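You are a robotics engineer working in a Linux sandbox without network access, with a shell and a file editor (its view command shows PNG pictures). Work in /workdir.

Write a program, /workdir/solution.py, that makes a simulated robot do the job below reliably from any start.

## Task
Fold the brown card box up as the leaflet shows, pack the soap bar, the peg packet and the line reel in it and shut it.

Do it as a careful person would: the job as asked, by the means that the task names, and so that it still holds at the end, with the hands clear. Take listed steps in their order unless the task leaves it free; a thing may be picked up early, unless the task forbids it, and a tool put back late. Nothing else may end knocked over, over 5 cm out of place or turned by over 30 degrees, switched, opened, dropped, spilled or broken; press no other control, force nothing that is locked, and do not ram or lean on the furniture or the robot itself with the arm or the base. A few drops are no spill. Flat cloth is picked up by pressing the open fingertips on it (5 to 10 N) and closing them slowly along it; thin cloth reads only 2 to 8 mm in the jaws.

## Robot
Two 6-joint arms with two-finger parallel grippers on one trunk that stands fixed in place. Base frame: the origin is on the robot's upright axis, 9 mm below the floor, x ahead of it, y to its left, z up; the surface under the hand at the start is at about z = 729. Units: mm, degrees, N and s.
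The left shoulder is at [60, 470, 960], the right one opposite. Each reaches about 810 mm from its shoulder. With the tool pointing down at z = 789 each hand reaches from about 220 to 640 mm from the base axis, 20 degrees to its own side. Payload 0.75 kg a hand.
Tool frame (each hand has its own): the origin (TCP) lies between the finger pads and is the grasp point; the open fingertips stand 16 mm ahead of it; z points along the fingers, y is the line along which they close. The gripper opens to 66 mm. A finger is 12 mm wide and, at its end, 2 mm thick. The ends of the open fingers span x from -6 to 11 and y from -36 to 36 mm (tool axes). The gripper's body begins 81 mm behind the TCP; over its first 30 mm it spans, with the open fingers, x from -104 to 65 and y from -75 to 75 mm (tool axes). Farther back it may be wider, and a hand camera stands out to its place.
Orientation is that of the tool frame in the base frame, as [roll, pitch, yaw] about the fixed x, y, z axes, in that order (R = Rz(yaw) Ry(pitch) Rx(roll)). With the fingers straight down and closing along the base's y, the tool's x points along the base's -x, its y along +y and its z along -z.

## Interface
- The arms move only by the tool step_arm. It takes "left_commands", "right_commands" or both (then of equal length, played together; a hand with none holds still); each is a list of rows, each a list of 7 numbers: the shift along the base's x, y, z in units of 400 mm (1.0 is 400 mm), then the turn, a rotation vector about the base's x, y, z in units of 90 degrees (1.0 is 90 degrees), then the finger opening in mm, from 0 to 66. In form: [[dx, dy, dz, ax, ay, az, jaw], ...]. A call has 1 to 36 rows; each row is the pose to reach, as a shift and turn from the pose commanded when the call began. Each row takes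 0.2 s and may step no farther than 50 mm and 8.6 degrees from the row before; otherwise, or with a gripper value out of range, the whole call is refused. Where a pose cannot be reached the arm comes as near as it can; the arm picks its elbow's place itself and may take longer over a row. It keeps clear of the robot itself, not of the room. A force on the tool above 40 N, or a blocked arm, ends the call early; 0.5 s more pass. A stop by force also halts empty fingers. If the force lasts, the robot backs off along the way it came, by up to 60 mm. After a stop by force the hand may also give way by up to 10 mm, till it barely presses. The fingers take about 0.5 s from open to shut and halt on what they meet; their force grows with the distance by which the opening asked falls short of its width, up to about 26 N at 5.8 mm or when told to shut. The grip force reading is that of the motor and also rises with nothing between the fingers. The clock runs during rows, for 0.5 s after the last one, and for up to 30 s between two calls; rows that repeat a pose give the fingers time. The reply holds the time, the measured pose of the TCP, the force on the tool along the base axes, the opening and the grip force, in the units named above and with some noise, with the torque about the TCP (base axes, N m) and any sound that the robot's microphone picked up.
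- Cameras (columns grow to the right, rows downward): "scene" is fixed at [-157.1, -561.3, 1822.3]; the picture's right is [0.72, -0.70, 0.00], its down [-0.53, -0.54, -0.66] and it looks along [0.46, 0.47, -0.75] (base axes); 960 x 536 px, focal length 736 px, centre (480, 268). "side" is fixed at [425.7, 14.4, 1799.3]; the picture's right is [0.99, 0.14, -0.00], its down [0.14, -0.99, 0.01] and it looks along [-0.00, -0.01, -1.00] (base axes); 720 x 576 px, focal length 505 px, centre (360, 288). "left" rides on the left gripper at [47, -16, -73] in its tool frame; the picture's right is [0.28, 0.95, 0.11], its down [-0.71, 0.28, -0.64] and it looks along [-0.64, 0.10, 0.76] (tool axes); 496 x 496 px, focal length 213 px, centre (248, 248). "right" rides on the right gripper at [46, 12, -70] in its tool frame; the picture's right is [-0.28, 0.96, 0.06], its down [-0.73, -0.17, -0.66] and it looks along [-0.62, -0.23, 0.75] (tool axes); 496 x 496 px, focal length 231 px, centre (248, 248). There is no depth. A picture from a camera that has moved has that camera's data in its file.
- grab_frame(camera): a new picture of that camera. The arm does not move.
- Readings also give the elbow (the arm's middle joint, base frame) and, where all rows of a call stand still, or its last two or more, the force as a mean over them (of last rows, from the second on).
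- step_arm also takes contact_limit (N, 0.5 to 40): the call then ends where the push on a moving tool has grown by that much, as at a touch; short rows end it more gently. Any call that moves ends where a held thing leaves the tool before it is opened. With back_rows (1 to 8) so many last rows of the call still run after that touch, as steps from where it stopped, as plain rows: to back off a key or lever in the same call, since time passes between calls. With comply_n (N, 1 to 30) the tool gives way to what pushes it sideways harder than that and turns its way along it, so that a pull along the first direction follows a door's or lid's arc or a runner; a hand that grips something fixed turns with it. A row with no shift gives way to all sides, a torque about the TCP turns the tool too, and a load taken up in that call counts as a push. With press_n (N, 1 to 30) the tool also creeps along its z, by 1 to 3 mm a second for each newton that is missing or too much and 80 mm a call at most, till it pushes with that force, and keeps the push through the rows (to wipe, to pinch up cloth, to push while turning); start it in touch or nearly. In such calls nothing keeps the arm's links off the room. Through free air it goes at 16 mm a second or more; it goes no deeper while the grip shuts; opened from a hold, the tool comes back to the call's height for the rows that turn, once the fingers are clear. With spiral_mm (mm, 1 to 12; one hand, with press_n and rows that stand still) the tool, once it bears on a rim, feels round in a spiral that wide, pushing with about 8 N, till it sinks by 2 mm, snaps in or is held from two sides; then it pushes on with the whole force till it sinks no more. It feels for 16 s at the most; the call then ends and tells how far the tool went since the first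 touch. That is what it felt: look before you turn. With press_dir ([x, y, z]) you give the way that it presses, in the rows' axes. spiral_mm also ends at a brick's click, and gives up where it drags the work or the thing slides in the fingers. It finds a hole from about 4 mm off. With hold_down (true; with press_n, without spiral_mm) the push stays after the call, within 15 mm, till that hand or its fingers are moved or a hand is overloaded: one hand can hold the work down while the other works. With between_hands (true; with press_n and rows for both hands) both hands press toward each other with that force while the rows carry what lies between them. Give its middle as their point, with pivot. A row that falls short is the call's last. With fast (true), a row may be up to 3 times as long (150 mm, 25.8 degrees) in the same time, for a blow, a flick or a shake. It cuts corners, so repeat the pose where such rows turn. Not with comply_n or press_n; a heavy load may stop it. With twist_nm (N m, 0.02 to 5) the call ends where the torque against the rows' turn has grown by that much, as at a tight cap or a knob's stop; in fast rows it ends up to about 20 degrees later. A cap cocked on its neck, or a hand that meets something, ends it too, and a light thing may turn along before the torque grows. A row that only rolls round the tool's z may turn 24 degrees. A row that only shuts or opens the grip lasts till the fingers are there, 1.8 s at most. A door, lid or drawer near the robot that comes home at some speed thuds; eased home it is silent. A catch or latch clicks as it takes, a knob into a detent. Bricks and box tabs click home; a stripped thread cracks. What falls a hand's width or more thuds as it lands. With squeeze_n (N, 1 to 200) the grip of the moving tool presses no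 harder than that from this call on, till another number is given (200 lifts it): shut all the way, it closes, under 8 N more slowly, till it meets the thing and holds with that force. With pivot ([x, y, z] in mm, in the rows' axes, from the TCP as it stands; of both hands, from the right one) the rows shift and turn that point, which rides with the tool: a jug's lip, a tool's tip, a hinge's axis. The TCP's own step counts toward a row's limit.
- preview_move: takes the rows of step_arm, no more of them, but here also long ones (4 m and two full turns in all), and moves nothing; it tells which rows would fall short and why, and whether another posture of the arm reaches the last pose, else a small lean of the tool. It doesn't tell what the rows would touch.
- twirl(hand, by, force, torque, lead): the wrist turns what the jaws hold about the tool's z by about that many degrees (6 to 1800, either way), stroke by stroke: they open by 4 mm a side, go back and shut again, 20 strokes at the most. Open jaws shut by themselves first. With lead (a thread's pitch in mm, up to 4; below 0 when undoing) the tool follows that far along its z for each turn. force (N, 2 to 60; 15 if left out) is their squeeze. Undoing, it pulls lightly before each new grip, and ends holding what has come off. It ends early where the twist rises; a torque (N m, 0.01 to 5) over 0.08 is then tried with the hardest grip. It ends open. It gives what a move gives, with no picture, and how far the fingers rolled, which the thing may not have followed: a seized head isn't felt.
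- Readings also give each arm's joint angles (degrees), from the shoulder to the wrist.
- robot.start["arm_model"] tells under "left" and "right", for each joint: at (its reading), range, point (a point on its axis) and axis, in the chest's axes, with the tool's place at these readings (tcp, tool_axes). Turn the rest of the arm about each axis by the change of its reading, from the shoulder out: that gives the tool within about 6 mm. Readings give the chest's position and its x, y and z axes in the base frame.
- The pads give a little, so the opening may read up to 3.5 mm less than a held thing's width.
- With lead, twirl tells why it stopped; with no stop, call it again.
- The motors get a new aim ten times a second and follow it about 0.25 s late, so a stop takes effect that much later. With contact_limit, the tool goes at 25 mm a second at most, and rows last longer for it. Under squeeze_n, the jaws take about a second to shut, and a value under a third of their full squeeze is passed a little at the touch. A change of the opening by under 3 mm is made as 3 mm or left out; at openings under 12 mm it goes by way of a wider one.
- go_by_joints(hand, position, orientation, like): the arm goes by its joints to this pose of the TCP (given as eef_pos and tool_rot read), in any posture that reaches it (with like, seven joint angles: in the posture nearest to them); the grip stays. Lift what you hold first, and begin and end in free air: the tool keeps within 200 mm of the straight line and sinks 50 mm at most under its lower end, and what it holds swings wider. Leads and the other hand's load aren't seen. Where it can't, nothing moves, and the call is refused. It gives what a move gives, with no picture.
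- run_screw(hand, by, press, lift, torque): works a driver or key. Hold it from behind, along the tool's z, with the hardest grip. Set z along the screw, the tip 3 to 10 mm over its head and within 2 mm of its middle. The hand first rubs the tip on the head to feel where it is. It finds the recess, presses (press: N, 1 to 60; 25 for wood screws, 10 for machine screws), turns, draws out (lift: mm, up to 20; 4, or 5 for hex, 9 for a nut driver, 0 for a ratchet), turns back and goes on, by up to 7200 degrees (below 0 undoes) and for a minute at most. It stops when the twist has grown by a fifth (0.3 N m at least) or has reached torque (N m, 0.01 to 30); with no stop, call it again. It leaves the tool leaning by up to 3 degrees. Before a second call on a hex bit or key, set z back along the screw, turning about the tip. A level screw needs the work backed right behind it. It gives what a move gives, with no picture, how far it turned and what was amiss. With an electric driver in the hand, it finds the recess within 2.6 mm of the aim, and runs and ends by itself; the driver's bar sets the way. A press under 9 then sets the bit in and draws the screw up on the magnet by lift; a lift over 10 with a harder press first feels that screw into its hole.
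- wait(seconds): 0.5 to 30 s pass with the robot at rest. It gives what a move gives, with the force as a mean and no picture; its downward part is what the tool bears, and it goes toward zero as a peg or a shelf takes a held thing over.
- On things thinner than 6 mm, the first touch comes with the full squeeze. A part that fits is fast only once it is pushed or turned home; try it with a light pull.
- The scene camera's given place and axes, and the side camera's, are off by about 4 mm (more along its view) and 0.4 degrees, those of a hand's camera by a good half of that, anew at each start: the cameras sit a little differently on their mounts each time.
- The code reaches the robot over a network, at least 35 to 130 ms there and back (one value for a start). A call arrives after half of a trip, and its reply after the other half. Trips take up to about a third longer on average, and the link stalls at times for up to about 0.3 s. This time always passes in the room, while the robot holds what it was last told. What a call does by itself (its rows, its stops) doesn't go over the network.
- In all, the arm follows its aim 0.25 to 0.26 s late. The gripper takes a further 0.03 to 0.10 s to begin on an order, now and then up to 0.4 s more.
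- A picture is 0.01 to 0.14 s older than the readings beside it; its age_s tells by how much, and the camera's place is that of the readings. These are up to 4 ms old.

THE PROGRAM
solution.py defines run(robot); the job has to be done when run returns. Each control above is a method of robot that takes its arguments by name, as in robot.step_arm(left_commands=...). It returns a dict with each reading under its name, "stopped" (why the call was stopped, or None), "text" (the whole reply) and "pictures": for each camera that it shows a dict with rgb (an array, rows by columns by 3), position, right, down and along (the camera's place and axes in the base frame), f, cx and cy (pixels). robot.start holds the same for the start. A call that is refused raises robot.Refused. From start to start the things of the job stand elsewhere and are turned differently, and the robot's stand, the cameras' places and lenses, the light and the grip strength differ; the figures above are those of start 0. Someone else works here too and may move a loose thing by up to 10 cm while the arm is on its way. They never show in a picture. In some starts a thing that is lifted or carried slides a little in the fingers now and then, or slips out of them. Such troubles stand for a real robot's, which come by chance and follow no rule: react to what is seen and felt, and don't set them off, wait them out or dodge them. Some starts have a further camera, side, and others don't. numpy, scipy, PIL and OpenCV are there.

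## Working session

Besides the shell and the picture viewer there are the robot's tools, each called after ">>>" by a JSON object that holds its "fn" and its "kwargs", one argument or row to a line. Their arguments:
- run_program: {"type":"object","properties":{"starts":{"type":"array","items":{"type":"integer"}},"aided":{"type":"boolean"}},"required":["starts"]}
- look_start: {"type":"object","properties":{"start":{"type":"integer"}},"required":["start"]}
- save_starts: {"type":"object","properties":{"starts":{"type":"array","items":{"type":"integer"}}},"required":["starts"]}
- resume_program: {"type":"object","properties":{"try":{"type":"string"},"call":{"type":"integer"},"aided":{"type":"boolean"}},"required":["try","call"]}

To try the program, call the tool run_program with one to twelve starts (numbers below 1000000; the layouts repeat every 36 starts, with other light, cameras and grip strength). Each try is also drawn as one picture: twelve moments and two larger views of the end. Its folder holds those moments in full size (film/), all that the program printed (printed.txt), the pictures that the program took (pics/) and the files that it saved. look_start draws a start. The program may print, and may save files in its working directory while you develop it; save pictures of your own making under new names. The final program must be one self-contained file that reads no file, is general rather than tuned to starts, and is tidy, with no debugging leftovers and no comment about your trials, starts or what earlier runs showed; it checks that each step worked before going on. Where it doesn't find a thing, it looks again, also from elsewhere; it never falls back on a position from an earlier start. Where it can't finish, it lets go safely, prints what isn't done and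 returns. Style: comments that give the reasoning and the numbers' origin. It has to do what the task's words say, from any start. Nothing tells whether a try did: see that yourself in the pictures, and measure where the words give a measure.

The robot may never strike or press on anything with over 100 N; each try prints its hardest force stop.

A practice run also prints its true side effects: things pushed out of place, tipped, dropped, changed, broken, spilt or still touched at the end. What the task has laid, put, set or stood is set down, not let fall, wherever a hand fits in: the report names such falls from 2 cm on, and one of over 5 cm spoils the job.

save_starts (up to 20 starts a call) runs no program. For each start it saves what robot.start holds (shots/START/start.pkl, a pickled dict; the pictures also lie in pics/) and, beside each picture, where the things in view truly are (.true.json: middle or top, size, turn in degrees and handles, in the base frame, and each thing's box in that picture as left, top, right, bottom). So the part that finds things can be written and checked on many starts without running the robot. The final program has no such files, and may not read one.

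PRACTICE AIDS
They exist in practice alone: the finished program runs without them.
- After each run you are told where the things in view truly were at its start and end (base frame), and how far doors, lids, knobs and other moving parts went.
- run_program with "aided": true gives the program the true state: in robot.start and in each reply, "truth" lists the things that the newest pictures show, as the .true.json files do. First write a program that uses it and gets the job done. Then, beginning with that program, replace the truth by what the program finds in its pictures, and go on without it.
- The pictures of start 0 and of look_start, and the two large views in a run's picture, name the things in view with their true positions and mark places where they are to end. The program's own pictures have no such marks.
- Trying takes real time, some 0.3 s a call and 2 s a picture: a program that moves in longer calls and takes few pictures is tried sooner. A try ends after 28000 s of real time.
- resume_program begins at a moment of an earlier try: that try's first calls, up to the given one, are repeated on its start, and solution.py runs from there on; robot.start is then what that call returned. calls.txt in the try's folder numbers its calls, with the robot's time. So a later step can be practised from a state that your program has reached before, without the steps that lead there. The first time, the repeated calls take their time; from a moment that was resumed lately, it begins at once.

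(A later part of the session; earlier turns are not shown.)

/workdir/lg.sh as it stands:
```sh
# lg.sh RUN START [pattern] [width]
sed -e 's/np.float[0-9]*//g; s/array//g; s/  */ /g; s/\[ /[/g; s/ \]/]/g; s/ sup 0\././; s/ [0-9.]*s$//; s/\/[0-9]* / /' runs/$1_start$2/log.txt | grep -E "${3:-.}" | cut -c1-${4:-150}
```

>>> {"fn": "run_program", "kwargs": {
  "starts": [1,4,6,12,21,30,35,17],
  "aided": true
}}

```text
start 1: the program ran to its end; ended at 1420 s after 823 calls; force stops 1, the hardest at 40 N; side effects: none; picture: runs/116_start1/film.png
truly, at the start (base frame, mm): brown card box middle [383.0, 274.0, 712.0], turned 31.0 degrees; soap bar middle [397.0, -5.0, 725.0], turned 52.0 degrees; brown card box inside top [383.0, 276.0, 713.0], turned 31.0 degrees; peg packet middle [440.0, -62.0, 726.0], turned 53.0 degrees; line reel middle [451.0, -174.0, 726.0], turned -112.0 degrees; brown card box right side middle [489.0, 337.0, 712.0], turned to -0.0 degrees (shut 90.0, open 0.0); brown card box right back ear middle [430.0, 435.0, 712.0], turned to 0.0 degrees (shut 90.0, open 0.0); small white tray middle [430.0, -88.0, 717.0], turned -158.0 degrees; brown card box left front ear middle [337.0, 113.0, 712.0], turned to -0.0 degrees (shut 90.0, open 0.0); brown card box back wall middle [325.0, 373.0, 712.0], turned to -0.0 degrees (shut 90.0, open 0.0); brown card box right front ear middle [547.0, 238.0, 712.0], turned to -0.0 degrees (shut 90.0, open 0.0); card box leaflet middle [718.0, 343.0, 843.0], turned -82.0 degrees; brown card box front wall middle [442.0, 176.0, 712.0], turned to -0.0 degrees (shut 90.0, open 0.0); brown card box right lid wing middle [363.0, 527.0, 712.0], turned to 0.0 degrees (shut 90.0, open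 0.0); brown card box wall top middle [457.0, 151.0, 712.0], turned to -0.0 degrees (shut 90.0, open 0.0); brown card box lid middle [269.0, 467.0, 712.0], turned to -0.0 degrees (shut 90.0, open 0.0)
truly, at the end (base frame, mm): brown card box middle [323.0, 134.0, 712.0], turned 30.0 degrees; soap bar middle [405.0, -21.0, 725.0], turned 53.0 degrees; brown card box inside top [322.0, 136.0, 714.0], turned 30.0 degrees; peg packet middle [448.0, -75.0, 726.0], turned 55.0 degrees; line reel middle [460.0, -185.0, 726.0], turned -111.0 degrees; brown card box inner wall middle [372.0, 51.0, 766.0], turned to 79.1 degrees (shut 90.0, open 0.0); brown card box wall top middle [384.0, 30.0, 756.0], turned to 32.7 degrees (shut 90.0, open 0.0); brown card box front wall middle [376.0, 44.0, 732.0], turned to 52.2 degrees (shut 90.0, open 0.0); brown card box left front ear middle [309.0, 24.0, 738.0], turned to 86.3 degrees (shut 90.0, open 0.0); brown card box right front ear middle [426.0, 93.0, 738.0], turned to 86.7 degrees (shut 90.0, open 0.0); brown card box left side middle [239.0, 85.0, 738.0], turned to 88.6 degrees (shut 90.0, open 0.0); brown card box right side middle [407.0, 183.0, 738.0], turned to 89.1 degrees (shut 90.0, open 0.0); small white tray middle [444.0, -108.0, 717.0], turned -156.0 degrees; brown card box left back ear middle [219.0, 176.0, 738.0], turned to 84.4 degrees (shut 90.0, open 0.0); brown card box right back ear middle [337.0, 245.0, 738.0], turned to 83.6 degrees (shut 90.0, open 0.0); brown card box back wall middle [265.0, 233.0, 712.0], turned to -0.0 degrees (shut 90.0, open 0.0)
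truly, parts that move: brown card box right side turns from 90 (shut) to 0 (open) degrees: -0 at the start, -0 to 149.1 on the way, 89.1 at the end; brown card box right back ear turns from 90 (shut) to 0 (open) degrees: 0 at the start, -32 to 143.8 on the way, 83.6 at the end; brown card box left front ear turns from 90 (shut) to 0 (open) degrees: -0 at the start, -29.8 to 144 on the way, 86.3 at the end; brown card box back wall turns from 90 (shut) to 0 (open) degrees: -0 at the start, -0.7 to 1.6 on the way, -0 at the end; brown card box right front ear turns from 90 (shut) to 0 (open) degrees: -0 at the start, -31.5 to 140.5 on the way, 86.7 at the end; brown card box front wall turns from 90 (shut) to 0 (open) degrees: -0 at the start, -0.2 to 90.5 on the way, 52.2 at the end; brown card box right lid wing turns from 90 (shut) to 0 (open) degrees: 0 at the start, 0 to 0.2 on the way, 0.1 at the end; brown card box wall top turns from 90 (shut) to 0 (open) degrees: -0 at the start, -0 to 60.4 on the way, 32.7 at the end

start 4: the program ran to its end; ended at 1979 s after 1102 calls; force stops 6, the hardest at 55 N; side effects: none; picture: runs/116_start4/film.png
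truly, at the start (base frame, mm): brown card box middle [383.0, 296.0, 724.0], turned -21.0 degrees; soap bar middle [451.0, 3.0, 737.0], turned -14.0 degrees; brown card box inside top [384.0, 297.0, 725.0], turned -21.0 degrees; peg packet middle [443.0, -103.0, 737.0], turned -51.0 degrees; line reel middle [423.0, -172.0, 737.0], turned 88.0 degrees; small white tray middle [429.0, -103.0, 729.0], turned 176.0 degrees; brown card box right back ear middle [537.0, 360.0, 724.0], turned to 0.0 degrees (shut 90.0, open 0.0); brown card box back wall middle [423.0, 403.0, 724.0], turned to -0.0 degrees (shut 90.0, open 0.0); brown card box right side middle [497.0, 253.0, 724.0], turned to 0.0 degrees (shut 90.0, open 0.0); brown card box right lid wing middle [568.0, 469.0, 724.0], turned to 0.0 degrees (shut 90.0, open 0.0); brown card box lid middle [462.0, 506.0, 724.0], turned to 0.0 degrees (shut 90.0, open 0.0); brown card box left back ear middle [309.0, 446.0, 724.0], turned to 0.0 degrees (shut 90.0, open 0.0); card box leaflet middle [757.0, 303.0, 855.0], turned -87.0 degrees; brown card box inner wall middle [322.0, 135.0, 724.0], turned to -0.0 degrees (shut 90.0, open 0.0); brown card box left side middle [269.0, 339.0, 724.0], turned to 0.0 degrees (shut 90.0, open 0.0); brown card box left lid wing middle [358.0, 548.0, 724.0], turned to 0.0 degrees (shut 90.0, open 0.0)
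truly, at the end (base frame, mm): brown card box middle [350.0, 154.0, 724.0], turned 5.0 degrees; soap bar middle [314.0, 131.0, 737.0], turned 5.0 degrees; brown card box inside top [350.0, 155.0, 725.0], turned 5.0 degrees; peg packet middle [342.0, 200.0, 736.0], turned 5.0 degrees; line reel middle [400.0, 136.0, 736.0], turned 118.0 degrees; brown card box wall top middle [358.0, 68.0, 775.0], turned to 85.2 degrees (shut 90.0, open 0.0); brown card box inner wall middle [357.0, 72.0, 750.0], turned to 94.0 degrees (shut 90.0, open 0.0); brown card box front wall middle [358.0, 65.0, 749.0], turned to 89.5 degrees (shut 90.0, open 0.0); brown card box left back ear middle [273.0, 236.0, 750.0], turned to 83.8 degrees (shut 90.0, open 0.0); brown card box right back ear middle [409.0, 249.0, 749.0], turned to 83.3 degrees (shut 90.0, open 0.0); brown card box back wall middle [339.0, 268.0, 724.0], turned to 0.0 degrees (shut 90.0, open 0.0); brown card box left side middle [253.0, 144.0, 749.0], turned to 88.9 degrees (shut 90.0, open 0.0); brown card box right side middle [446.0, 163.0, 749.0], turned to 90.0 degrees (shut 90.0, open 0.0); brown card box lid middle [328.0, 377.0, 724.0], turned to -0.0 degrees (shut 90.0, open 0.0); small white tray middle [431.0, -108.0, 729.0], turned 176.0 degrees; brown card box left lid wing middle [239.0, 372.0, 744.0], turned to 97.1 degrees (shut 90.0, open 0.0)
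truly, parts that move: brown card box right back ear turns from 90 (shut) to 0 (open) degrees: 0 at the start, -40.1 to 143.1 on the way, 83.3 at the end; brown card box back wall turns from 90 (shut) to 0 (open) degrees: -0 at the start, -1.1 to 2 on the way, 0 at the end; brown card box right side turns from 90 (shut) to 0 (open) degrees: 0 at the start, 0 to 151 on the way, 90 at the end; brown card box right lid wing turns from 90 (shut) to 0 (open) degrees: 0 at the start, 0 to 164 on the way, 97.9 at the end; brown card box lid turns from 90 (shut) to 0 (open) degrees: 0 at the start, -1.3 to 0.1 on the way, -0 at the end; brown card box left back ear turns from 90 (shut) to 0 (open) degrees: 0 at the start, -47.6 to 144.2 on the way, 83.8 at the end; brown card box inner wall turns from 90 (shut) to 0 (open) degrees: -0 at the start, -1.2 to 107.5 on the way, 94 at the end; brown card box left side turns from 90 (shut) to 0 (open) degrees: 0 at the start, 0 to 151.6 on the way, 88.9 at the end

start 6: the program ran to its end; ended at 1846 s after 1020 calls; force stops 0; side effects: gift tray was pushed out of place; picture: runs/116_start6/film.png
truly, at the start (base frame, mm): brown card box middle [458.0, 218.0, 713.0], turned -5.0 degrees; soap bar middle [306.0, -36.0, 727.0], turned 67.0 degrees; brown card box inside top [458.0, 219.0, 715.0], turned -5.0 degrees; peg packet middle [376.0, -93.0, 727.0], turned 62.0 degrees; line reel middle [452.0, -196.0, 726.0], turned -44.0 degrees; small white tray middle [388.0, -113.0, 718.0], turned -129.0 degrees; brown card box left side middle [336.0, 227.0, 713.0], turned to 0.0 degrees (shut 90.0, open 0.0); brown card box inner wall middle [444.0, 46.0, 713.0], turned to -0.0 degrees (shut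 90.0, open 0.0); brown card box left back ear middle [346.0, 341.0, 713.0], turned to 0.0 degrees (shut 90.0, open 0.0); brown card box back wall middle [468.0, 332.0, 713.0], turned to -0.0 degrees (shut 90.0, open 0.0); brown card box wall top middle [446.0, 74.0, 713.0], turned to -0.0 degrees (shut 90.0, open 0.0); brown card box left front ear middle [327.0, 113.0, 713.0], turned to -0.0 degrees (shut 90.0, open 0.0); brown card box front wall middle [449.0, 103.0, 713.0], turned to -0.0 degrees (shut 90.0, open 0.0); brown card box right side middle [580.0, 208.0, 713.0], turned to 0.0 degrees (shut 90.0, open 0.0); brown card box right back ear middle [589.0, 321.0, 713.0], turned to 0.0 degrees (shut 90.0, open 0.0); brown card box left lid wing middle [365.0, 454.0, 713.0], turned to 0.0 degrees (shut 90.0, open 0.0)
truly, at the end (base frame, mm): brown card box middle [344.0, 84.0, 713.0], turned -1.0 degrees; brown card box inside top [344.0, 86.0, 715.0], turned -1.0 degrees; brown card box back wall middle [345.0, 175.0, 739.0], turned to 87.5 degrees (shut 90.0, open 0.0); brown card box lid middle [344.0, 92.0, 765.0], turned to 91.8 degrees (shut 90.0, open 0.0); brown card box left lid wing middle [254.0, 89.0, 745.0], turned to 96.3 degrees (shut 90.0, open 0.0); brown card box left side middle [247.0, 86.0, 739.0], turned to 89.8 degrees (shut 90.0, open 0.0); brown card box right side middle [441.0, 83.0, 739.0], turned to 89.3 degrees (shut 90.0, open 0.0); brown card box wall top middle [342.0, -2.0, 765.0], turned to 82.1 degrees (shut 90.0, open 0.0); brown card box inner wall middle [342.0, 2.0, 740.0], turned to 97.1 degrees (shut 90.0, open 0.0); brown card box front wall middle [342.0, -5.0, 739.0], turned to 89.5 degrees (shut 90.0, open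 0.0); small white tray middle [397.0, -165.0, 718.0], turned -119.0 degrees; card box leaflet middle [788.0, 250.0, 844.0], turned -84.0 degrees
truly, parts that move: brown card box left side turns from 90 (shut) to 0 (open) degrees: 0 at the start, 0 to 148 on the way, 89.8 at the end; brown card box inner wall turns from 90 (shut) to 0 (open) degrees: -0 at the start, -0.9 to 108.2 on the way, 97.1 at the end; brown card box left back ear turns from 90 (shut) to 0 (open) degrees: 0 at the start, -27.8 to 145 on the way, 89.5 at the end; brown card box back wall turns from 90 (shut) to 0 (open) degrees: -0 at the start, -1 to 90.5 on the way, 87.5 at the end; brown card box wall top turns from 90 (shut) to 0 (open) degrees: -0 at the start, -0 to 140.3 on the way, 82.1 at the end; brown card box left front ear turns from 90 (shut) to 0 (open) degrees: -0 at the start, -27.8 to 146.5 on the way, 89.6 at the end; brown card box front wall turns from 90 (shut) to 0 (open) degrees: -0 at the start, -0.1 to 90.5 on the way, 89.5 at the end; brown card box right side turns from 90 (shut) to 0 (open) degrees: 0 at the start, 0 to 147.4 on the way, 89.3 at the end

start 12: the program ran to its end; ended at 1160 s after 635 calls; force stops 1, the hardest at 49 N; side effects: gift box front is still touched; gift box inner is still touched; gift box back is still touched; picture: runs/116_start12/film.png
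truly, at the start (base frame, mm): brown card box middle [441.0, 279.0, 718.0], turned -12.0 degrees; soap bar middle [430.0, -14.0, 731.0], turned 132.0 degrees; brown card box inside top [442.0, 281.0, 720.0], turned -12.0 degrees; peg packet middle [413.0, -103.0, 731.0], turned 170.0 degrees; line reel middle [427.0, -182.0, 732.0], turned -142.0 degrees; small white tray middle [419.0, -96.0, 723.0], turned 173.0 degrees; brown card box left side middle [322.0, 305.0, 718.0], turned to 0.0 degrees (shut 90.0, open 0.0); brown card box inner wall middle [406.0, 111.0, 718.0], turned to -0.0 degrees (shut 90.0, open 0.0); brown card box left front ear middle [298.0, 192.0, 718.0], turned to -0.0 degrees (shut 90.0, open 0.0); brown card box front wall middle [417.0, 167.0, 718.0], turned to -0.0 degrees (shut 90.0, open 0.0); brown card box left back ear middle [346.0, 417.0, 718.0], turned to 0.0 degrees (shut 90.0, open 0.0); brown card box wall top middle [411.0, 139.0, 718.0], turned to -0.0 degrees (shut 90.0, open 0.0); brown card box back wall middle [465.0, 392.0, 718.0], turned to -0.0 degrees (shut 90.0, open 0.0); brown card box right side middle [561.0, 254.0, 718.0], turned to 0.0 degrees (shut 90.0, open 0.0); brown card box right front ear middle [537.0, 141.0, 718.0], turned to -0.0 degrees (shut 90.0, open 0.0); brown card box right back ear middle [584.0, 366.0, 718.0], turned to 0.0 degrees (shut 90.0, open 0.0)
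truly, at the end (base frame, mm): brown card box middle [346.0, 154.0, 719.0], turned 19.0 degrees; soap bar middle [430.0, -14.0, 731.0], turned 132.0 degrees; brown card box inside top [345.0, 156.0, 720.0], turned 19.0 degrees; peg packet middle [413.0, -103.0, 731.0], turned 170.0 degrees; line reel middle [427.0, -183.0, 732.0], turned -142.0 degrees; brown card box back wall middle [309.0, 263.0, 718.0], turned to 0.4 degrees (shut 90.0, open 0.0); brown card box left front ear middle [310.0, 52.0, 744.0], turned to 89.8 degrees (shut 90.0, open 0.0); brown card box inner wall middle [370.0, 84.0, 754.0], turned to 130.5 degrees (shut 90.0, open 0.0); brown card box front wall middle [374.0, 70.0, 745.0], turned to 90.3 degrees (shut 90.0, open 0.0); brown card box wall top middle [374.0, 72.0, 774.0], turned to 22.4 degrees (shut 90.0, open 0.0); brown card box right back ear middle [383.0, 261.0, 745.0], turned to 84.0 degrees (shut 90.0, open 0.0); brown card box left back ear middle [253.0, 217.0, 743.0], turned to 84.1 degrees (shut 90.0, open 0.0); brown card box left side middle [255.0, 124.0, 745.0], turned to 91.6 degrees (shut 90.0, open 0.0); brown card box right front ear middle [438.0, 95.0, 746.0], turned to 89.8 degrees (shut 90.0, open 0.0); brown card box lid middle [274.0, 367.0, 718.0], turned to 0.0 degrees (shut 90.0, open 0.0); brown card box right side middle [438.0, 186.0, 745.0], turned to 88.0 degrees (shut 90.0, open 0.0)
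truly, parts that move: brown card box left side turns from 90 (shut) to 0 (open) degrees: 0 at the start, 0 to 154.5 on the way, 91.6 at the end; brown card box inner wall turns from 90 (shut) to 0 (open) degrees: -0 at the start, -0.3 to 141 on the way, 130.5 at the end; brown card box left front ear turns from 90 (shut) to 0 (open) degrees: -0 at the start, -57.2 to 145.4 on the way, 89.8 at the end; brown card box front wall turns from 90 (shut) to 0 (open) degrees: -0 at the start, -0.7 to 91.5 on the way, 90.3 at the end; brown card box left back ear turns from 90 (shut) to 0 (open) degrees: 0 at the start, -57.2 to 144.2 on the way, 84.1 at the end; brown card box wall top turns from 90 (shut) to 0 (open) degrees: -0 at the start, -0.2 to 23.2 on the way, 22.4 at the end; brown card box back wall turns from 90 (shut) to 0 (open) degrees: -0 at the start, -0.9 to 2 on the way, 0.4 at the end; brown card box right side turns from 90 (shut) to 0 (open) degrees: 0 at the start, 0 to 147.1 on the way, 88 at the end

start 21: the program ran to its end; ended at 1803 s after 980 calls; force stops 2, the hardest at 40 N; side effects: none; picture: runs/116_start21/film.png
truly, at the start (base frame, mm): brown card box middle [398.0, 237.0, 727.0], turned -16.0 degrees; soap bar middle [348.0, -221.0, 740.0], turned -65.0 degrees; brown card box inside top [399.0, 238.0, 728.0], turned -16.0 degrees; peg packet middle [328.0, -105.0, 740.0], turned -22.0 degrees; line reel middle [366.0, -26.0, 741.0], turned -124.0 degrees; small white tray middle [338.0, -129.0, 732.0], turned -6.0 degrees; brown card box front wall middle [366.0, 127.0, 727.0], turned to -0.0 degrees (shut 90.0, open 0.0); brown card box left side middle [281.0, 271.0, 727.0], turned to 0.0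 degrees (shut 90.0, open 0.0); brown card box right side middle [515.0, 202.0, 727.0], turned to 0.0 degrees (shut 90.0, open 0.0); brown card box back wall middle [430.0, 347.0, 727.0], turned to -0.0 degrees (shut 90.0, open 0.0); brown card box wall top middle [358.0, 99.0, 727.0], turned to -0.0 degrees (shut 90.0, open 0.0); brown card box left front ear middle [249.0, 161.0, 727.0], turned to -0.0 degrees (shut 90.0, open 0.0); brown card box inner wall middle [350.0, 72.0, 727.0], turned to -0.0 degrees (shut 90.0, open 0.0); brown card box right front ear middle [483.0, 92.0, 727.0], turned to -0.0 degrees (shut 90.0, open 0.0); brown card box left back ear middle [313.0, 381.0, 727.0], turned to 0.0 degrees (shut 90.0, open 0.0); brown card box right back ear middle [547.0, 312.0, 727.0], turned to 0.0 degrees (shut 90.0, open 0.0)
truly, at the end (base frame, mm): brown card box inside top [343.0, 148.0, 728.0], turned 4.0 degrees; brown card box back wall middle [336.0, 237.0, 753.0], turned to 87.7 degrees (shut 90.0, open 0.0); brown card box lid middle [342.0, 154.0, 778.0], turned to 92.0 degrees (shut 90.0, open 0.0); brown card box left lid wing middle [252.0, 144.0, 758.0], turned to 94.0 degrees (shut 90.0, open 0.0); brown card box right side middle [439.0, 154.0, 753.0], turned to 89.2 degrees (shut 90.0, open 0.0); brown card box left side middle [246.0, 140.0, 753.0], turned to 90.0 degrees (shut 90.0, open 0.0); brown card box wall top middle [349.0, 61.0, 778.0], turned to 82.9 degrees (shut 90.0, open 0.0); brown card box lid flap middle [348.0, 69.0, 757.0], turned to 87.7 degrees (shut 90.0, open 0.0); brown card box inner wall middle [349.0, 65.0, 754.0], turned to 96.2 degrees (shut 90.0, open 0.0); brown card box front wall middle [349.0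, 58.0, 753.0], turned to 89.5 degrees (shut 90.0, open 0.0); small white tray middle [339.0, -132.0, 732.0], turned -6.0 degrees; card box leaflet middle [726.0, 111.0, 858.0], turned -81.0 degrees
truly, parts that move: brown card box front wall turns from 90 (shut) to 0 (open) degrees: -0 at the start, -0.5 to 90.6 on the way, 89.5 at the end; brown card box left side turns from 90 (shut) to 0 (open) degrees: 0 at the start, 0 to 148.1 on the way, 90 at the end; brown card box right side turns from 90 (shut) to 0 (open) degrees: 0 at the start, 0 to 148.1 on the way, 89.2 at the end; brown card box back wall turns from 90 (shut) to 0 (open) degrees: -0 at the start, -1.1 to 90.5 on the way, 87.7 at the end; brown card box wall top turns from 90 (shut) to 0 (open) degrees: -0 at the start, -0.1 to 134.5 on the way, 82.9 at the end; brown card box left front ear turns from 90 (shut) to 0 (open) degrees: -0 at the start, -27.8 to 146.1 on the way, 89.6 at the end; brown card box inner wall turns from 90 (shut) to 0 (open) degrees: -0 at the start, -0.4 to 105 on the way, 96.2 at the end; brown card box right front ear turns from 90 (shut) to 0 (open) degrees: -0 at the start, -27.8 to 139.5 on the way, 89.6 at the end

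start 30: the program ran to its end; ended at 1748 s after 933 calls; force stops 2, the hardest at 49 N; side effects: none; picture: runs/116_start30/film.png
truly, at the start (base frame, mm): brown card box middle [283.0, 244.0, 726.0], turned -2.0 degrees; soap bar middle [551.0, 16.0, 739.0], turned 150.0 degrees; brown card box inside top [283.0, 246.0, 727.0], turned -2.0 degrees; peg packet middle [484.0, -32.0, 738.0], turned -31.0 degrees; line reel middle [400.0, -69.0, 740.0], turned 153.0 degrees; brown card box right side middle [405.0, 240.0, 726.0], turned to 0.0 degrees (shut 90.0, open 0.0); brown card box right back ear middle [408.0, 354.0, 726.0], turned to 0.0 degrees (shut 90.0, open 0.0); brown card box right front ear middle [402.0, 125.0, 726.0], turned to -0.0 degrees (shut 90.0, open 0.0); brown card box back wall middle [286.0, 359.0, 726.0], turned to -0.0 degrees (shut 90.0, open 0.0); brown card box front wall middle [280.0, 129.0, 726.0], turned to -0.0 degrees (shut 90.0, open 0.0); small white tray middle [483.0, -41.0, 731.0], turned 122.0 degrees; card box leaflet middle [647.0, 417.0, 857.0], turned -72.0 degrees; brown card box right lid wing middle [402.0, 468.0, 726.0], turned to 0.0 degrees (shut 90.0, open 0.0); brown card box wall top middle [279.0, 100.0, 726.0], turned to -0.0 degrees (shut 90.0, open 0.0); brown card box inner wall middle [278.0, 72.0, 726.0], turned to -0.0 degrees (shut 90.0, open 0.0); brown card box lid middle [290.0, 468.0, 726.0], turned to 0.0 degrees (shut 90.0, open 0.0)
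truly, at the end (base frame, mm): brown card box middle [367.0, 124.0, 726.0], turned 5.0 degrees; brown card box inside top [367.0, 126.0, 727.0], turned 5.0 degrees; brown card box back wall middle [359.0, 214.0, 752.0], turned to 88.5 degrees (shut 90.0, open 0.0); brown card box lid middle [366.0, 130.0, 775.0], turned to 92.7 degrees (shut 90.0, open 0.0); brown card box left lid wing middle [277.0, 120.0, 755.0], turned to 95.7 degrees (shut 90.0, open 0.0); brown card box right lid wing middle [457.0, 135.0, 755.0], turned to 93.7 degrees (shut 90.0, open 0.0); brown card box left side middle [271.0, 116.0, 752.0], turned to 90.3 degrees (shut 90.0, open 0.0); brown card box right side middle [463.0, 132.0, 752.0], turned to 89.4 degrees (shut 90.0, open 0.0); brown card box wall top middle [374.0, 39.0, 778.0], turned to 80.9 degrees (shut 90.0, open 0.0); brown card box lid flap middle [373.0, 46.0, 752.0], turned to 87.3 degrees (shut 90.0, open 0.0); brown card box inner wall middle [374.0, 42.0, 753.0], turned to 98.1 degrees (shut 90.0, open 0.0); brown card box front wall middle [374.0, 35.0, 752.0], turned to 89.5 degrees (shut 90.0, open 0.0); small white tray middle [483.0, -41.0, 731.0], turned 122.0 degrees; card box leaflet middle [650.0, 417.0, 857.0], turned -73.0 degrees; hub board middle [569.0, -4.0, 577.0], turned 11.0 degrees
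truly, parts that move: brown card box right side turns from 90 (shut) to 0 (open) degrees: 0 at the start, 0 to 146.9 on the way, 89.4 at the end; brown card box right back ear turns from 90 (shut) to 0 (open) degrees: 0 at the start, -25.8 to 147 on the way, 90.7 at the end; brown card box right front ear turns from 90 (shut) to 0 (open) degrees: -0 at the start, -25.4 to 139 on the way, 89.6 at the end; brown card box back wall turns from 90 (shut) to 0 (open) degrees: -0 at the start, -1.2 to 90.5 on the way, 88.5 at the end; brown card box front wall turns from 90 (shut) to 0 (open) degrees: -0 at the start, -0.1 to 90.6 on the way, 89.5 at the end; brown card box right lid wing turns from 90 (shut) to 0 (open) degrees: 0 at the start, 0 to 157.7 on the way, 93.7 at the end; brown card box wall top turns from 90 (shut) to 0 (open) degrees: -0 at the start, -0 to 137.1 on the way, 80.9 at the end; brown card box inner wall turns from 90 (shut) to 0 (open) degrees: -0 at the start, -0.3 to 109.1 on the way, 98.1 at the end

start 35: the program ran to its end; ended at 2005 s after 1076 calls; force stops 1, the hardest at 40 N; side effects: none; picture: runs/116_start35/film.png
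truly, at the start (base frame, mm): brown card box middle [302.0, 177.0, 718.0], turned 10.0 degrees; soap bar middle [292.0, -200.0, 731.0], turned 34.0 degrees; brown card box inside top [302.0, 179.0, 720.0], turned 10.0 degrees; peg packet middle [377.0, -201.0, 732.0], turned 88.0 degrees; line reel middle [454.0, -196.0, 732.0], turned 116.0 degrees; small white tray middle [380.0, -201.0, 723.0], turned -87.0 degrees; brown card box front wall middle [322.0, 64.0, 718.0], turned to -0.0 degrees (shut 90.0, open 0.0); brown card box wall top middle [327.0, 36.0, 718.0], turned to -0.0 degrees (shut 90.0, open 0.0); brown card box right side middle [423.0, 199.0, 718.0], turned to 0.0 degrees (shut 90.0, open 0.0); brown card box right front ear middle [442.0, 85.0, 718.0], turned to -0.0 degrees (shut 90.0, open 0.0); brown card box inner wall middle [332.0, 8.0, 718.0], turned to -0.0 degrees (shut 90.0, open 0.0); brown card box left side middle [182.0, 156.0, 718.0], turned to 0.0 degrees (shut 90.0, open 0.0); brown card box left front ear middle [202.0, 43.0, 718.0], turned to -0.0 degrees (shut 90.0, open 0.0); brown card box back wall middle [282.0, 290.0, 718.0], turned to -0.0 degrees (shut 90.0, open 0.0); brown card box right back ear middle [403.0, 311.0, 718.0], turned to 0.0 degrees (shut 90.0, open 0.0); brown card box left back ear middle [162.0, 269.0, 718.0], turned to 0.0 degrees (shut 90.0, open 0.0)
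truly, at the end (base frame, mm): brown card box middle [364.0, 86.0, 718.0], turned -1.0 degrees; brown card box inside top [364.0, 87.0, 720.0], turned -1.0 degrees; brown card box back wall middle [365.0, 175.0, 744.0], turned to 88.4 degrees (shut 90.0, open 0.0); brown card box lid middle [364.0, 92.0, 770.0], turned to 91.1 degrees (shut 90.0, open 0.0); brown card box right lid wing middle [453.0, 87.0, 751.0], turned to 97.9 degrees (shut 90.0, open 0.0); brown card box right side middle [461.0, 84.0, 744.0], turned to 89.1 degrees (shut 90.0, open 0.0); brown card box left side middle [267.0, 87.0, 744.0], turned to 89.6 degrees (shut 90.0, open 0.0); brown card box wall top middle [363.0, 0.0, 770.0], turned to 81.6 degrees (shut 90.0, open 0.0); brown card box lid flap middle [363.0, 7.0, 750.0], turned to 88.8 degrees (shut 90.0, open 0.0); brown card box inner wall middle [363.0, 3.0, 745.0], turned to 97.5 degrees (shut 90.0, open 0.0); brown card box front wall middle [363.0, -4.0, 744.0], turned to 89.5 degrees (shut 90.0, open 0.0); card box leaflet middle [724.0, 232.0, 850.0], turned -83.0 degrees; small white tray middle [380.0, -201.0, 723.0], turned -87.0 degrees
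truly, parts that move: brown card box front wall turns from 90 (shut) to 0 (open) degrees: -0 at the start, -0.4 to 90.6 on the way, 89.5 at the end; brown card box wall top turns from 90 (shut) to 0 (open) degrees: -0 at the start, -0 to 130.7 on the way, 81.6 at the end; brown card box right side turns from 90 (shut) to 0 (open) degrees: 0 at the start, -0.1 to 148.2 on the way, 89.1 at the end; brown card box right front ear turns from 90 (shut) to 0 (open) degrees: -0 at the start, -27.9 to 142.9 on the way, 89.6 at the end; brown card box inner wall turns from 90 (shut) to 0 (open) degrees: -0 at the start, -1.6 to 107.8 on the way, 97.5 at the end; brown card box left side turns from 90 (shut) to 0 (open) degrees: 0 at the start, 0 to 146.5 on the way, 89.6 at the end; brown card box left front ear turns from 90 (shut) to 0 (open) degrees: -0 at the start, -27.9 to 142.2 on the way, 89.6 at the end; brown card box back wall turns from 90 (shut) to 0 (open) degrees: -0 at the start, -0.8 to 90.5 on the way, 88.4 at the end

start 17: the program ran to its end; ended at 1884 s after 1033 calls; force stops 2, the hardest at 46 N; side effects: none; picture: runs/116_start17/film.png
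truly, at the start (base frame, mm): brown card box middle [438.0, 178.0, 727.0], turned -17.0 degrees; soap bar middle [505.0, -212.0, 740.0], turned 11.0 degrees; brown card box inside top [439.0, 180.0, 728.0], turned -17.0 degrees; peg packet middle [421.0, -188.0, 741.0], turned -105.0 degrees; line reel middle [354.0, -164.0, 740.0], turned -156.0 degrees; brown card box left side middle [322.0, 214.0, 727.0], turned to 0.0 degrees (shut 90.0, open 0.0); brown card box front wall middle [405.0, 68.0, 727.0], turned to -0.0 degrees (shut 90.0, open 0.0); brown card box left front ear middle [288.0, 104.0, 727.0], turned to -0.0 degrees (shut 90.0, open 0.0); brown card box wall top middle [397.0, 41.0, 727.0], turned to -0.0 degrees (shut 90.0, open 0.0); brown card box back wall middle [472.0, 288.0, 727.0], turned to -0.0 degrees (shut 90.0, open 0.0); brown card box inner wall middle [389.0, 14.0, 727.0], turned to -0.0 degrees (shut 90.0, open 0.0); brown card box left back ear middle [355.0, 323.0, 727.0], turned to 0.0 degrees (shut 90.0, open 0.0); brown card box right side middle [555.0, 143.0, 727.0], turned to 0.0 degrees (shut 90.0, open 0.0); brown card box right front ear middle [522.0, 33.0, 727.0], turned to -0.0 degrees (shut 90.0, open 0.0); brown card box right back ear middle [588.0, 252.0, 727.0], turned to 0.0 degrees (shut 90.0, open 0.0); brown card box lid middle [504.0, 393.0, 727.0], turned to 0.0 degrees (shut 90.0, open 0.0)
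truly, at the end (base frame, mm): brown card box middle [345.0, 87.0, 727.0], turned -1.0 degrees; brown card box inside top [345.0, 89.0, 728.0], turned -1.0 degrees; brown card box back wall middle [347.0, 177.0, 752.0], turned to 88.2 degrees (shut 90.0, open 0.0); brown card box lid middle [345.0, 94.0, 776.0], turned to 92.9 degrees (shut 90.0, open 0.0); brown card box left lid wing middle [256.0, 92.0, 756.0], turned to 98.6 degrees (shut 90.0, open 0.0); brown card box right side middle [441.0, 85.0, 752.0], turned to 89.4 degrees (shut 90.0, open 0.0); brown card box left side middle [248.0, 89.0, 752.0], turned to 90.0 degrees (shut 90.0, open 0.0); brown card box wall top middle [343.0, 1.0, 778.0], turned to 81.8 degrees (shut 90.0, open 0.0); brown card box lid flap middle [343.0, 9.0, 753.0], turned to 87.0 degrees (shut 90.0, open 0.0); brown card box inner wall middle [343.0, 5.0, 753.0], turned to 97.3 degrees (shut 90.0, open 0.0); brown card box front wall middle [343.0, -2.0, 752.0], turned to 89.5 degrees (shut 90.0, open 0.0); small white tray middle [432.0, -173.0, 732.0], turned 75.0 degrees; card box leaflet middle [783.0, 186.0, 858.0], turned -99.0 degrees
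truly, parts that move: brown card box left side turns from 90 (shut) to 0 (open) degrees: 0 at the start, 0 to 148.1 on the way, 90 at the end; brown card box front wall turns from 90 (shut) to 0 (open) degrees: -0 at the start, -0.7 to 90.6 on the way, 89.5 at the end; brown card box left front ear turns from 90 (shut) to 0 (open) degrees: -0 at the start, -27.8 to 143.4 on the way, 89.6 at the end; brown card box wall top turns from 90 (shut) to 0 (open) degrees: -0 at the start, -0 to 133.6 on the way, 81.8 at the end; brown card box back wall turns from 90 (shut) to 0 (open) degrees: -0 at the start, -1.3 to 90.5 on the way, 88.2 at the end; brown card box inner wall turns from 90 (shut) to 0 (open) degrees: -0 at the start, -1.2 to 107.8 on the way, 97.3 at the end; brown card box left back ear turns from 90 (shut) to 0 (open) degrees: 0 at the start, -27.9 to 145.7 on the way, 89.5 at the end; brown card box right side turns from 90 (shut) to 0 (open) degrees: 0 at the start, 0 to 146.9 on the way, 89.4 at the end
```

```bash
cd /workdir; for s in 1 12; do echo == $s; sh lg.sh 116 $s '' 150 | awk '/crease top/{f=1} f' | cut -c1-150; done
```

```text
== 1
 # crease top 0.6 (0, -1)
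 # bite -2.4 -3.6 -2.8 61.0 57.0
 in -1.2,2.5 out 55.8,-0.3 (-0.3) P [0. 0. -17.] F [-8.9 7.8 24.1] o 57.0 g 0.1 
 in 0.9,4.0 out 37.4,39.8 (46.8) P [0. 0. -17.] F [2.5 -10.1 19.7] o 51.1 g 5.2 top=23 inner=27 
 MOVE 743.8 ["(row 1: the arm can't take that pose from this posture; short by 0.0 mm and 4.0 degrees)"] 7 [374. 163. 726.]
418 t753 top [387.3 312.] 0.0 inner=10 top=8 | err 0.5 inner-10 top+8.71 0.8s BAD
 # crease top 0.1 (0, -1)
 in -8.0,2.2 out 52.2,-0.4 (-0.4) P [0. 0. -17.] F [-0.2 -0.4 21.2] o 60.3 g 7.3 
 in -3.3,3.6 out 29.8,38.4 (52.2) P [0. 0. -17.] F [3.1 -8.1 17.7] o 48.1 g 4.3 top=24 inner=52 
 MOVE 771.9 ["(row 1: the arm can't take that pose from this posture; short by 0.0 mm and 4.0 degrees)"] 7 [385. 165. 737.]
435 t780 top [384.6 318.3] 0.8 inner=26 top=10 | err 0.3 inner-15 top+14.70 0.8s BAD
 # crease top 0.1 (0, -1)
 in -14.8,2.2 out 39.1,0.1 (0.2) P [0. 0. -17.] F [1.9 -2. 16.1] o 54.0 g 4.3 
 in -15.0,3.2 out 15.8,30.5 (62.7) P [0. 0. -17.] F [2.3 -3.5 16.] o 41.1 g 0.1 top=26 inner=73 
 MOVE 801.3 ["(row 1: the arm can't take that pose from this posture; short by 0.0 mm and 3.0 degrees)"] 1 [385. 194. 731.]
454 t810 top [384.6 331.5] 0.6 inner=36 top=9 | err 0.4 inner-9 top+8.70
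 # crease top 0.4 (0, -1)
 # [16. 45. 146. 38. 9.]
 in -13.1,3.3 out -5.2,9.5 (118.7) P [0. 0. -17.] F [0.1 -2.5 14.5] o 10.0 g 5.0 top=13 inner=128 
470 t840 top [382.5 345.] 0.7 inner=75 top=13 | err 0.6 inner-47 top+30.69 0.8s BAD
 # crease top 0.2 (0, -1)
 # [47. 45. 146. 41. 28.]
 in -42.6,3.0 out -22.8,20.3 (138.4) P [0. 0. -17.] F [2.4 -6.9 9.9] o 26.3 g 0.1 top=20 inner=132 
485 t868 top [381. 348.8] 0.8 inner=79 top=13 | err 0.4 inner-6 top+5.73
 # crease front 0.6 (0, -1)
 # bite -2.7 -3.1 -2.7 61.0 58.1
 in -5.4,2.0 out 52.6,-0.8 (-0.8) P [0. 0. -17.] F [-5.8 0.7 18.8] o 58.1 g 2.6 
 in -6.3,3.2 out 33.9,41.4 (50.7) P [0. 0. -17.] F [1.1 -7.2 19.7] o 55.5 g 6.8 front=45 top=19 inner=86 e+-=84 s+=87 clicks 0
507 t912 front [379. 360.8] 0.7 inner=79 top=13 front=23 | err 0.5 inner-6 top+5.74
 # crease front 0.9 (0, -1)
 in -14.8,2.0 out 50.0,0.0 (0.0) P [0. 0. -17.] F [-1.2 -1.7 16.7] o 64.8 g 6.1 
 in -11.1,3.3 out 21.7,35.4 (58.5) P [0. 0. -17.] F [1.1 -5.4 17.] o 45.9 g 0.4 front=86 top=13 inner=79 e+-=89 s+=85 clicks 0
525 t945 front [379.4 368.7] 1.0 top=11 front=39 | err 0.7 top+4.74
 # (('side', 1), 0, 0, 1) 0.0
533 t961 pose [381.4 367.9] 1.0 s+=89 top=11 | err 1.1 inner-3 top+3.76
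 # (('side', -1), 0, -20, 1) 2.0
542 t980 pose [380.2 367.3] 0.8 s-=89 | err 0.4 inner-4 top+3.74
 # beside [315. 134.] 35 4
 # (('side', 1), 0, 0, 1) 0.0
551 t1002 pose [315.2 133.8] 33.8 inner=72 front=46 e+-=86 | err 0.8 inner-3 top+3 front-6.73
560 t1014 front [315.3 133.4] 33.7 inner=72 top=11 front=46 | err 1.2 inner-3 top+3.74
 # crease front 38.2 (18, -1)
 # crease front 11.5 (10, -1)
 # crease front 5.8 (10, -1)
 in -47.3,81.3 out 3.3,39.1 (85.2) P [-1.6 4.9 -0.5] F [5.1 1. 2.3] o 65.9 g 0.1 front=87 top=11 inner=72 e+-=89 s+=88 clicks 0
 MOVE 1038.1 row 2 (right hand): the held thing left the tool; the commanded [] 2 [266. 241. 724.] [323. 50. 741.]
 in -26.0,8.2 out 1.4,8.7 (80.8) P [-3.3 1.9 -1.8] F [-5.2 -17.1 7.2] o 27.4 g 4.2 front=90 top=27 inner=128 e+-=90 s+=88 clicks 0
 in -10.5,2.1 out 1.6,0.4 (14.1) P [0. 0. 0.] F [6.7 11.4 -2.3] o 12.2 g 30.2 front=90 top=53 inner=122 e+-=90 s+=89 clicks 0
 in -7.2,3.8 out 1.9,2.6 (54.0) P [0. 0. 0.] F [7.4 6.4 0.5] o 9.2 g 33.6 front=90 top=58 inner=121 e+-=90 s+=89 clicks 0
 in -11.0,6.5 out -1.8,6.5 (105.3) P [0. 0. 0.] F [4. 8.6 -0.3] o 9.2 g 4.3 front=90 top=59 inner=120 e+-=90 s+=89 clicks 0
 in -11.4,7.5 out -2.2,7.5 (106.7) P [0. 0. 0.] F [7.5 14.3 -5.8] o 9.2 g 4.3 front=90 top=59 inner=120 e+-=90 s+=89 clicks 0
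 in -10.5,7.1 out -2.4,7.1 (108.8) P [0. 0. 0.] F [7.3 15. -2.7] o 8.1 g 24.6 front=90 top=59 inner=120 e+-=90 s+=89 clicks 0
 in -9.9,6.3 out -1.8,6.3 (105.6) P [0. 0. 0.] F [6. 12.6 -2.4] o 8.1 g 21.8 front=90 top=59 inner=120 e+-=90 s+=89 clicks 0
628 t1120 front [312.1 136.3] 33.9 inner=79 top=32 front=52 | err 0.9 inner-11 top-28 front+15.58 1.0s BAD
 # (('side', 1), 0, 0, 1) 0.0
636 t1134 pose [313.1 133.7] 34.2 | err 0.2.79
 # (('side', -1), -45, -20, -1) 4.25
644 t1148 pose [321.4 136.3] 36.3 | err 0.4.79
 # beside [330. 134.] 30 4
 # (('side', 1), 0, 0, 1) 0.0
652 t1162 pose [331.9 132.1] 30.1 | err 0.2.77
661 t1173 front [332.7 132.1] 30.0 front=52 | err 1.0.70
 # crease front 11.5 (18, -1)
 # crease front 7.3 (18, -1)
 # crease front 5.2 (18, -1)
 in -46.5,80.9 out 4.0,38.6 (84.1) P [-3. 0.6 1.1] F [-3.1 -7.4 3.] o 65.9 g 0.2 front=86 top=32 inner=79 e+-=89 s+=89 clicks 0
 MOVE 1199.0 row 2 (right hand): the held thing left the tool; the commanded [] 2 [288. 244. 723.] [334. 45. 740.]
 in -26.3,3.0 out 1.1,3.6 (73.1) P [-3.2 0.3 0.4] F [-3.3 -12.3 2.3] o 27.4 g 1.3 front=89 top=44 inner=114 e+-=90 s+=89 clicks 0
 in -9.8,3.8 out -0.6,2.7 (103.3) P [0. 0. 0.] F [8. 15.8 -0.] o 9.2 g 32.9 front=90 top=58 inner=121 e+-=90 s+=89 clicks 0
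 in -10.2,6.9 out -1.0,6.9 (98.4) P [0. 0. 0.] F [4.1 8.5 -6.2] o 9.2 g 4.4 front=90 top=59 inner=120 e+-=90 s+=89 clicks 0
 in -10.2,6.6 out -1.0,6.6 (98.6) P [0. 0. 0.] F [3.5 7.9 -5.9] o 9.2 g 4.2 front=90 top=59 inner=120 e+-=90 s+=89 clicks 0
 in -11.2,7.6 out -2.0,7.6 (104.7) P [0. 0. 0.] F [5.9 12.8 -6.2] o 9.2 g 4.8 front=90 top=59 inner=120 e+-=90 s+=89 clicks 0
 in -10.2,7.2 out -1.0,7.1 (97.9) P [0. 0. 0.] F [3.7 8.6 -5.6] o 9.2 g 4.8 front=90 top=59 inner=120 e+-=90 s+=90 clicks 0
722 t1269 front [331.6 137.4] 30.3 top=33 front=52 | err 0.4 inner+3 top-4.75
 # (('side', 1), 0, 0, 1) 0.0
730 t1284 pose [331.4 136.] 30.3 top=33 | err 0.2 inner+3 top-4.77
 # (('side', -1), 0, -20, -1) 2.0
738 t1297 pose [332.4 133.4] 30.4 inner=79 top=33 | err 0.4 inner+4 top-3.78
 # beside [330. 134.] 30 4
 # (('side', 1), 0, 0, 1) 0.0
746 t1310 pose [332.8 132.2] 30.1 inner=79 top=33 | err 0.4 inner+4 top-3.77
755 t1321 front [332.7 132.] 30.1 inner=79 top=33 front=51 | err 1.5 inner+4 top-3.72
 # crease front 11.5 (18, -1)
 # crease front 7.3 (18, -1)
 # crease front 5.0 (18, -1)
 in -47.1,81.3 out 3.3,38.9 (85.2) P [-1.7 3.9 -0.7] F [-2.5 -7.8 4.1] o 65.9 g 0.1 front=86 top=33 inner=79 e+-=89 s+=89 clicks 0
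 MOVE 1345.8 row 2 (right hand): the held thing left the tool; the commanded [] 2 [289. 241. 724.] [331. 49. 740.]
 in -26.9,4.6 out 0.5,5.0 (84.8) P [-4.1 4.1 -1.8] F [-2.6 -17.7 6.2] o 27.4 g 2.9 front=89 top=40 inner=117 e+-=90 s+=90 clicks 0
 in -9.6,3.0 out -0.4,1.9 (102.8) P [0. 0. 0.] F [5.3 14.8 -4.] o 9.2 g 33.0 front=90 top=58 inner=121 e+-=90 s+=90 clicks 0
 in -9.5,6.7 out -0.3,6.8 (92.9) P [0. 0. 0.] F [4. 8.9 -5.8] o 9.2 g 4.3 front=90 top=59 inner=120 e+-=90 s+=90 clicks 0
 in -10.0,6.1 out -0.8,6.1 (97.6) P [0. 0. 0.] F [3.8 8.5 0.1] o 9.2 g 4.4 front=90 top=59 inner=120 e+-=90 s+=90 clicks 0
 in -8.5,7.0 out -0.4,7.1 (93.4) P [0. 0. 0.] F [5. 11.4 -0.] o 8.1 g 24.7 front=90 top=59 inner=121 e+-=90 s+=90 clicks 0
 in -9.8,6.9 out -0.6,6.9 (95.1) P [0. 0. 0.] F [2.5 5.3 0.] o 9.2 g 4.6 front=90 top=59 inner=120 e+-=90 s+=90 clicks 0
819 t1420 front [330.5 134.4] 30.4 inner=79 top=33 front=52 | err 0.2 inner+9 top-13.74 1.0s BAD
FAILED the front wall's tabs do not click home
== 12
 # crease top 3.2 (0, -1)
 # bite -2.8 -4.1 -3.3 61.2 57.1
 in -1.7,1.0 out 55.4,-2.3 (-2.4) P [0. 0. -17.] F [-3. 4.2 19.3] o 57.1 g 0.9 
 MOVE 784.7 row 22 (left hand): the held thing left the tool; the commanded [] 22 [368. 175. 729.]
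 in -2.1,1.6 out 32.1,34.6 (47.1) P [0. 0. -17.] F [3.6 -7.5 15.8] o 47.5 g 0.1 top=4 inner=12 
430 t804 top [379.3 317.3] -1.1 inner=12 top=4 | err 0.6 inner-12 top+9.74 0.7s BAD
 # crease top 2.1 (-10, -1)
 in -7.7,0.8 out 53.0,-1.6 (-1.7) P [0. 0. -17.] F [3.1 -5.4 18.7] o 60.7 g 9.2 
 in -4.8,1.6 out 29.2,38.1 (52.5) P [0. 0. -17.] F [2.2 -6.6 17.5] o 49.9 g 2.8 top=14 inner=59 
447 t832 top [378.2 320.9] -1.2 inner=32 top=6 | err 0.6 inner-18 top+17.71 0.7s BAD
 # crease top 2.1 (-10, -1)
 in -14.0,0.7 out 38.2,-1.7 (-2.5) P [0. 0. -17.] F [-0.5 0.6 20.1] o 52.3 g 5.1 
 in -14.0,2.0 out 14.4,28.1 (62.8) P [0. 0. -17.] F [-0.5 0.3 20.9] o 38.6 g 0.1 top=16 inner=86 
463 t859 top [379.2 335.6] -1.4 inner=42 top=3 | err 0.4 inner-8 top+6.75
 # crease top 2.1 (-10, -1)
 # [15. 45. 146. 38. 9.]
 in -12.1,2.9 out -5.0,8.5 (120.3) P [0. 0. -17.] F [-3. -4.7 13.8] o 9.1 g 8.7 top=7 inner=138 
480 t890 top [378.3 345.] -1.2 inner=81 top=6 | err 0.5 inner-45 top+41.75 0.6s BAD
 # crease top 2.1 (-10, -1)
 # [46. 45. 146. 41. 27.]
 in -43.5,2.1 out -24.0,19.1 (141.5) P [0. 0. -17.] F [1.1 -2.3 16.3] o 25.9 g 0.0 top=13 inner=140 
496 t919 top [378.2 346.2] -1.6 top=6 | err 0.5.77
 # crease top 2.1 (-10, -1)
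 # [48. 45. 146. 41. 28.]
 in -43.7,2.3 out -24.0,19.5 (140.9) P [0. 0. -17.] F [-2.1 -2.9 14.4] o 26.2 g 0.0 top=11 inner=141 
512 t949 top [378. 349.1] -1.9 top=6 | err 0.4 inner-3.77
 # crease front 2.9 (0, -1)
 # bite -2.9 -3.7 -3.2 61.9 55.2
 in -2.5,1.1 out 52.6,-2.1 (-2.2) P [0. 0. -17.] F [-3. -0.2 18.9] o 55.2 g 4.4 
 in -7.4,4.0 out 29.7,42.5 (55.1) P [0. 0. -17.] F [-1.6 -6. 26.5] o 53.5 g 9.0 front=48 top=11 inner=94 e+-=85 s+=87 clicks 0
534 t992 front [377.6 363.2] -2.3 front=20 | err 0.5 inner-3.77
 # crease front 2.1 (-10, -1)
 in -13.7,1.3 out 51.1,-1.1 (-1.2) P [0. 0. -17.] F [-0.6 -2.3 20.6] o 64.8 g 6.2 
 in -9.5,2.8 out 26.2,40.2 (56.9) P [0. 0. -17.] F [-6.9 -5. 25.2] o 51.8 g 5.2 front=77 top=6 inner=84 e+-=88 s+=86 clicks 0
 MOVE 1013.6 row 4 (left hand): the force on the tool passed its limit at 49 [] 7 [372. 271. 740.]
553 t1025 front [378.9 374.5] -2.2 front=35 | err 0.4 inner-3.76
 # crease front 2.1 (-10, -1)
 in -13.9,1.3 out 35.2,-0.7 (-1.1) P [0. 0. -17.] F [2. -0.8 20.9] o 49.2 g 3.2 
 in -8.9,2.5 out 19.3,28.3 (55.7) P [0. 0. -17.] F [-3.8 -9.2 21.3] o 38.2 g 5.4 front=92 top=15 inner=84 e+-=108 s+=85 clicks 0
572 t1058 front [379. 380.6] -2.4 inner=74 top=4 front=46 | err 1.0 inner+4 front-3.78
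 # (('side', 1), 0, 0, 1) 0.0
580 t1074 pose [378.7 380.7] -2.5 inner=74 s+=88 | err 0.7.79
 # (('side', -1), 0, -20, 1) 2.0
589 t1093 pose [377.7 379.3] -2.9 s-=92 e--=88 | err 0.8 e---5.77
 # beside [345. 154.] 20 10
 # (('side', 1), 0, 0, 1) 0.0
598 t1115 pose [344.3 155.9] 19.1 e--=88 front=49 | err 0.6 e---4.76
607 t1127 front [344.3 155.7] 19.1 e--=88 front=49 | err 1.1 e---4.76
 # crease front 50.0 (25, -1)
 # crease front 36.7 (18, -1)
 # crease front 14.4 (10, -1)
 in -47.2,81.9 out 3.2,39.3 (85.3) P [-1.2 4.4 -0.8] F [-3.4 -10.3 4.5] o 66.0 g 0.1 front=87 top=4 inner=74 e+-=89 s+=87 clicks 0
 MOVE 1150.9 row 2 (right hand): the held thing left the tool; the commanded [] 2 [324. 260. 728.] [329. 84. 753.]
 MOVE 1156.2 row 2 (right hand): the held thing left the tool; the commanded [] 2 [324. 260. 728.] [330. 82. 749.]
 in -27.8,5.1 out 1.0,5.7 (80.1) P [-2.6 1.7 -0.6] F [-3.4 -13.5 -0.5] o 28.8 g 3.2 front=90 top=22 inner=130 e+-=90 s+=88 clicks 0
FAILED the right arm does not reach [336. 73. 739.] [67. 67. 37. -13. 70. 53.]
```

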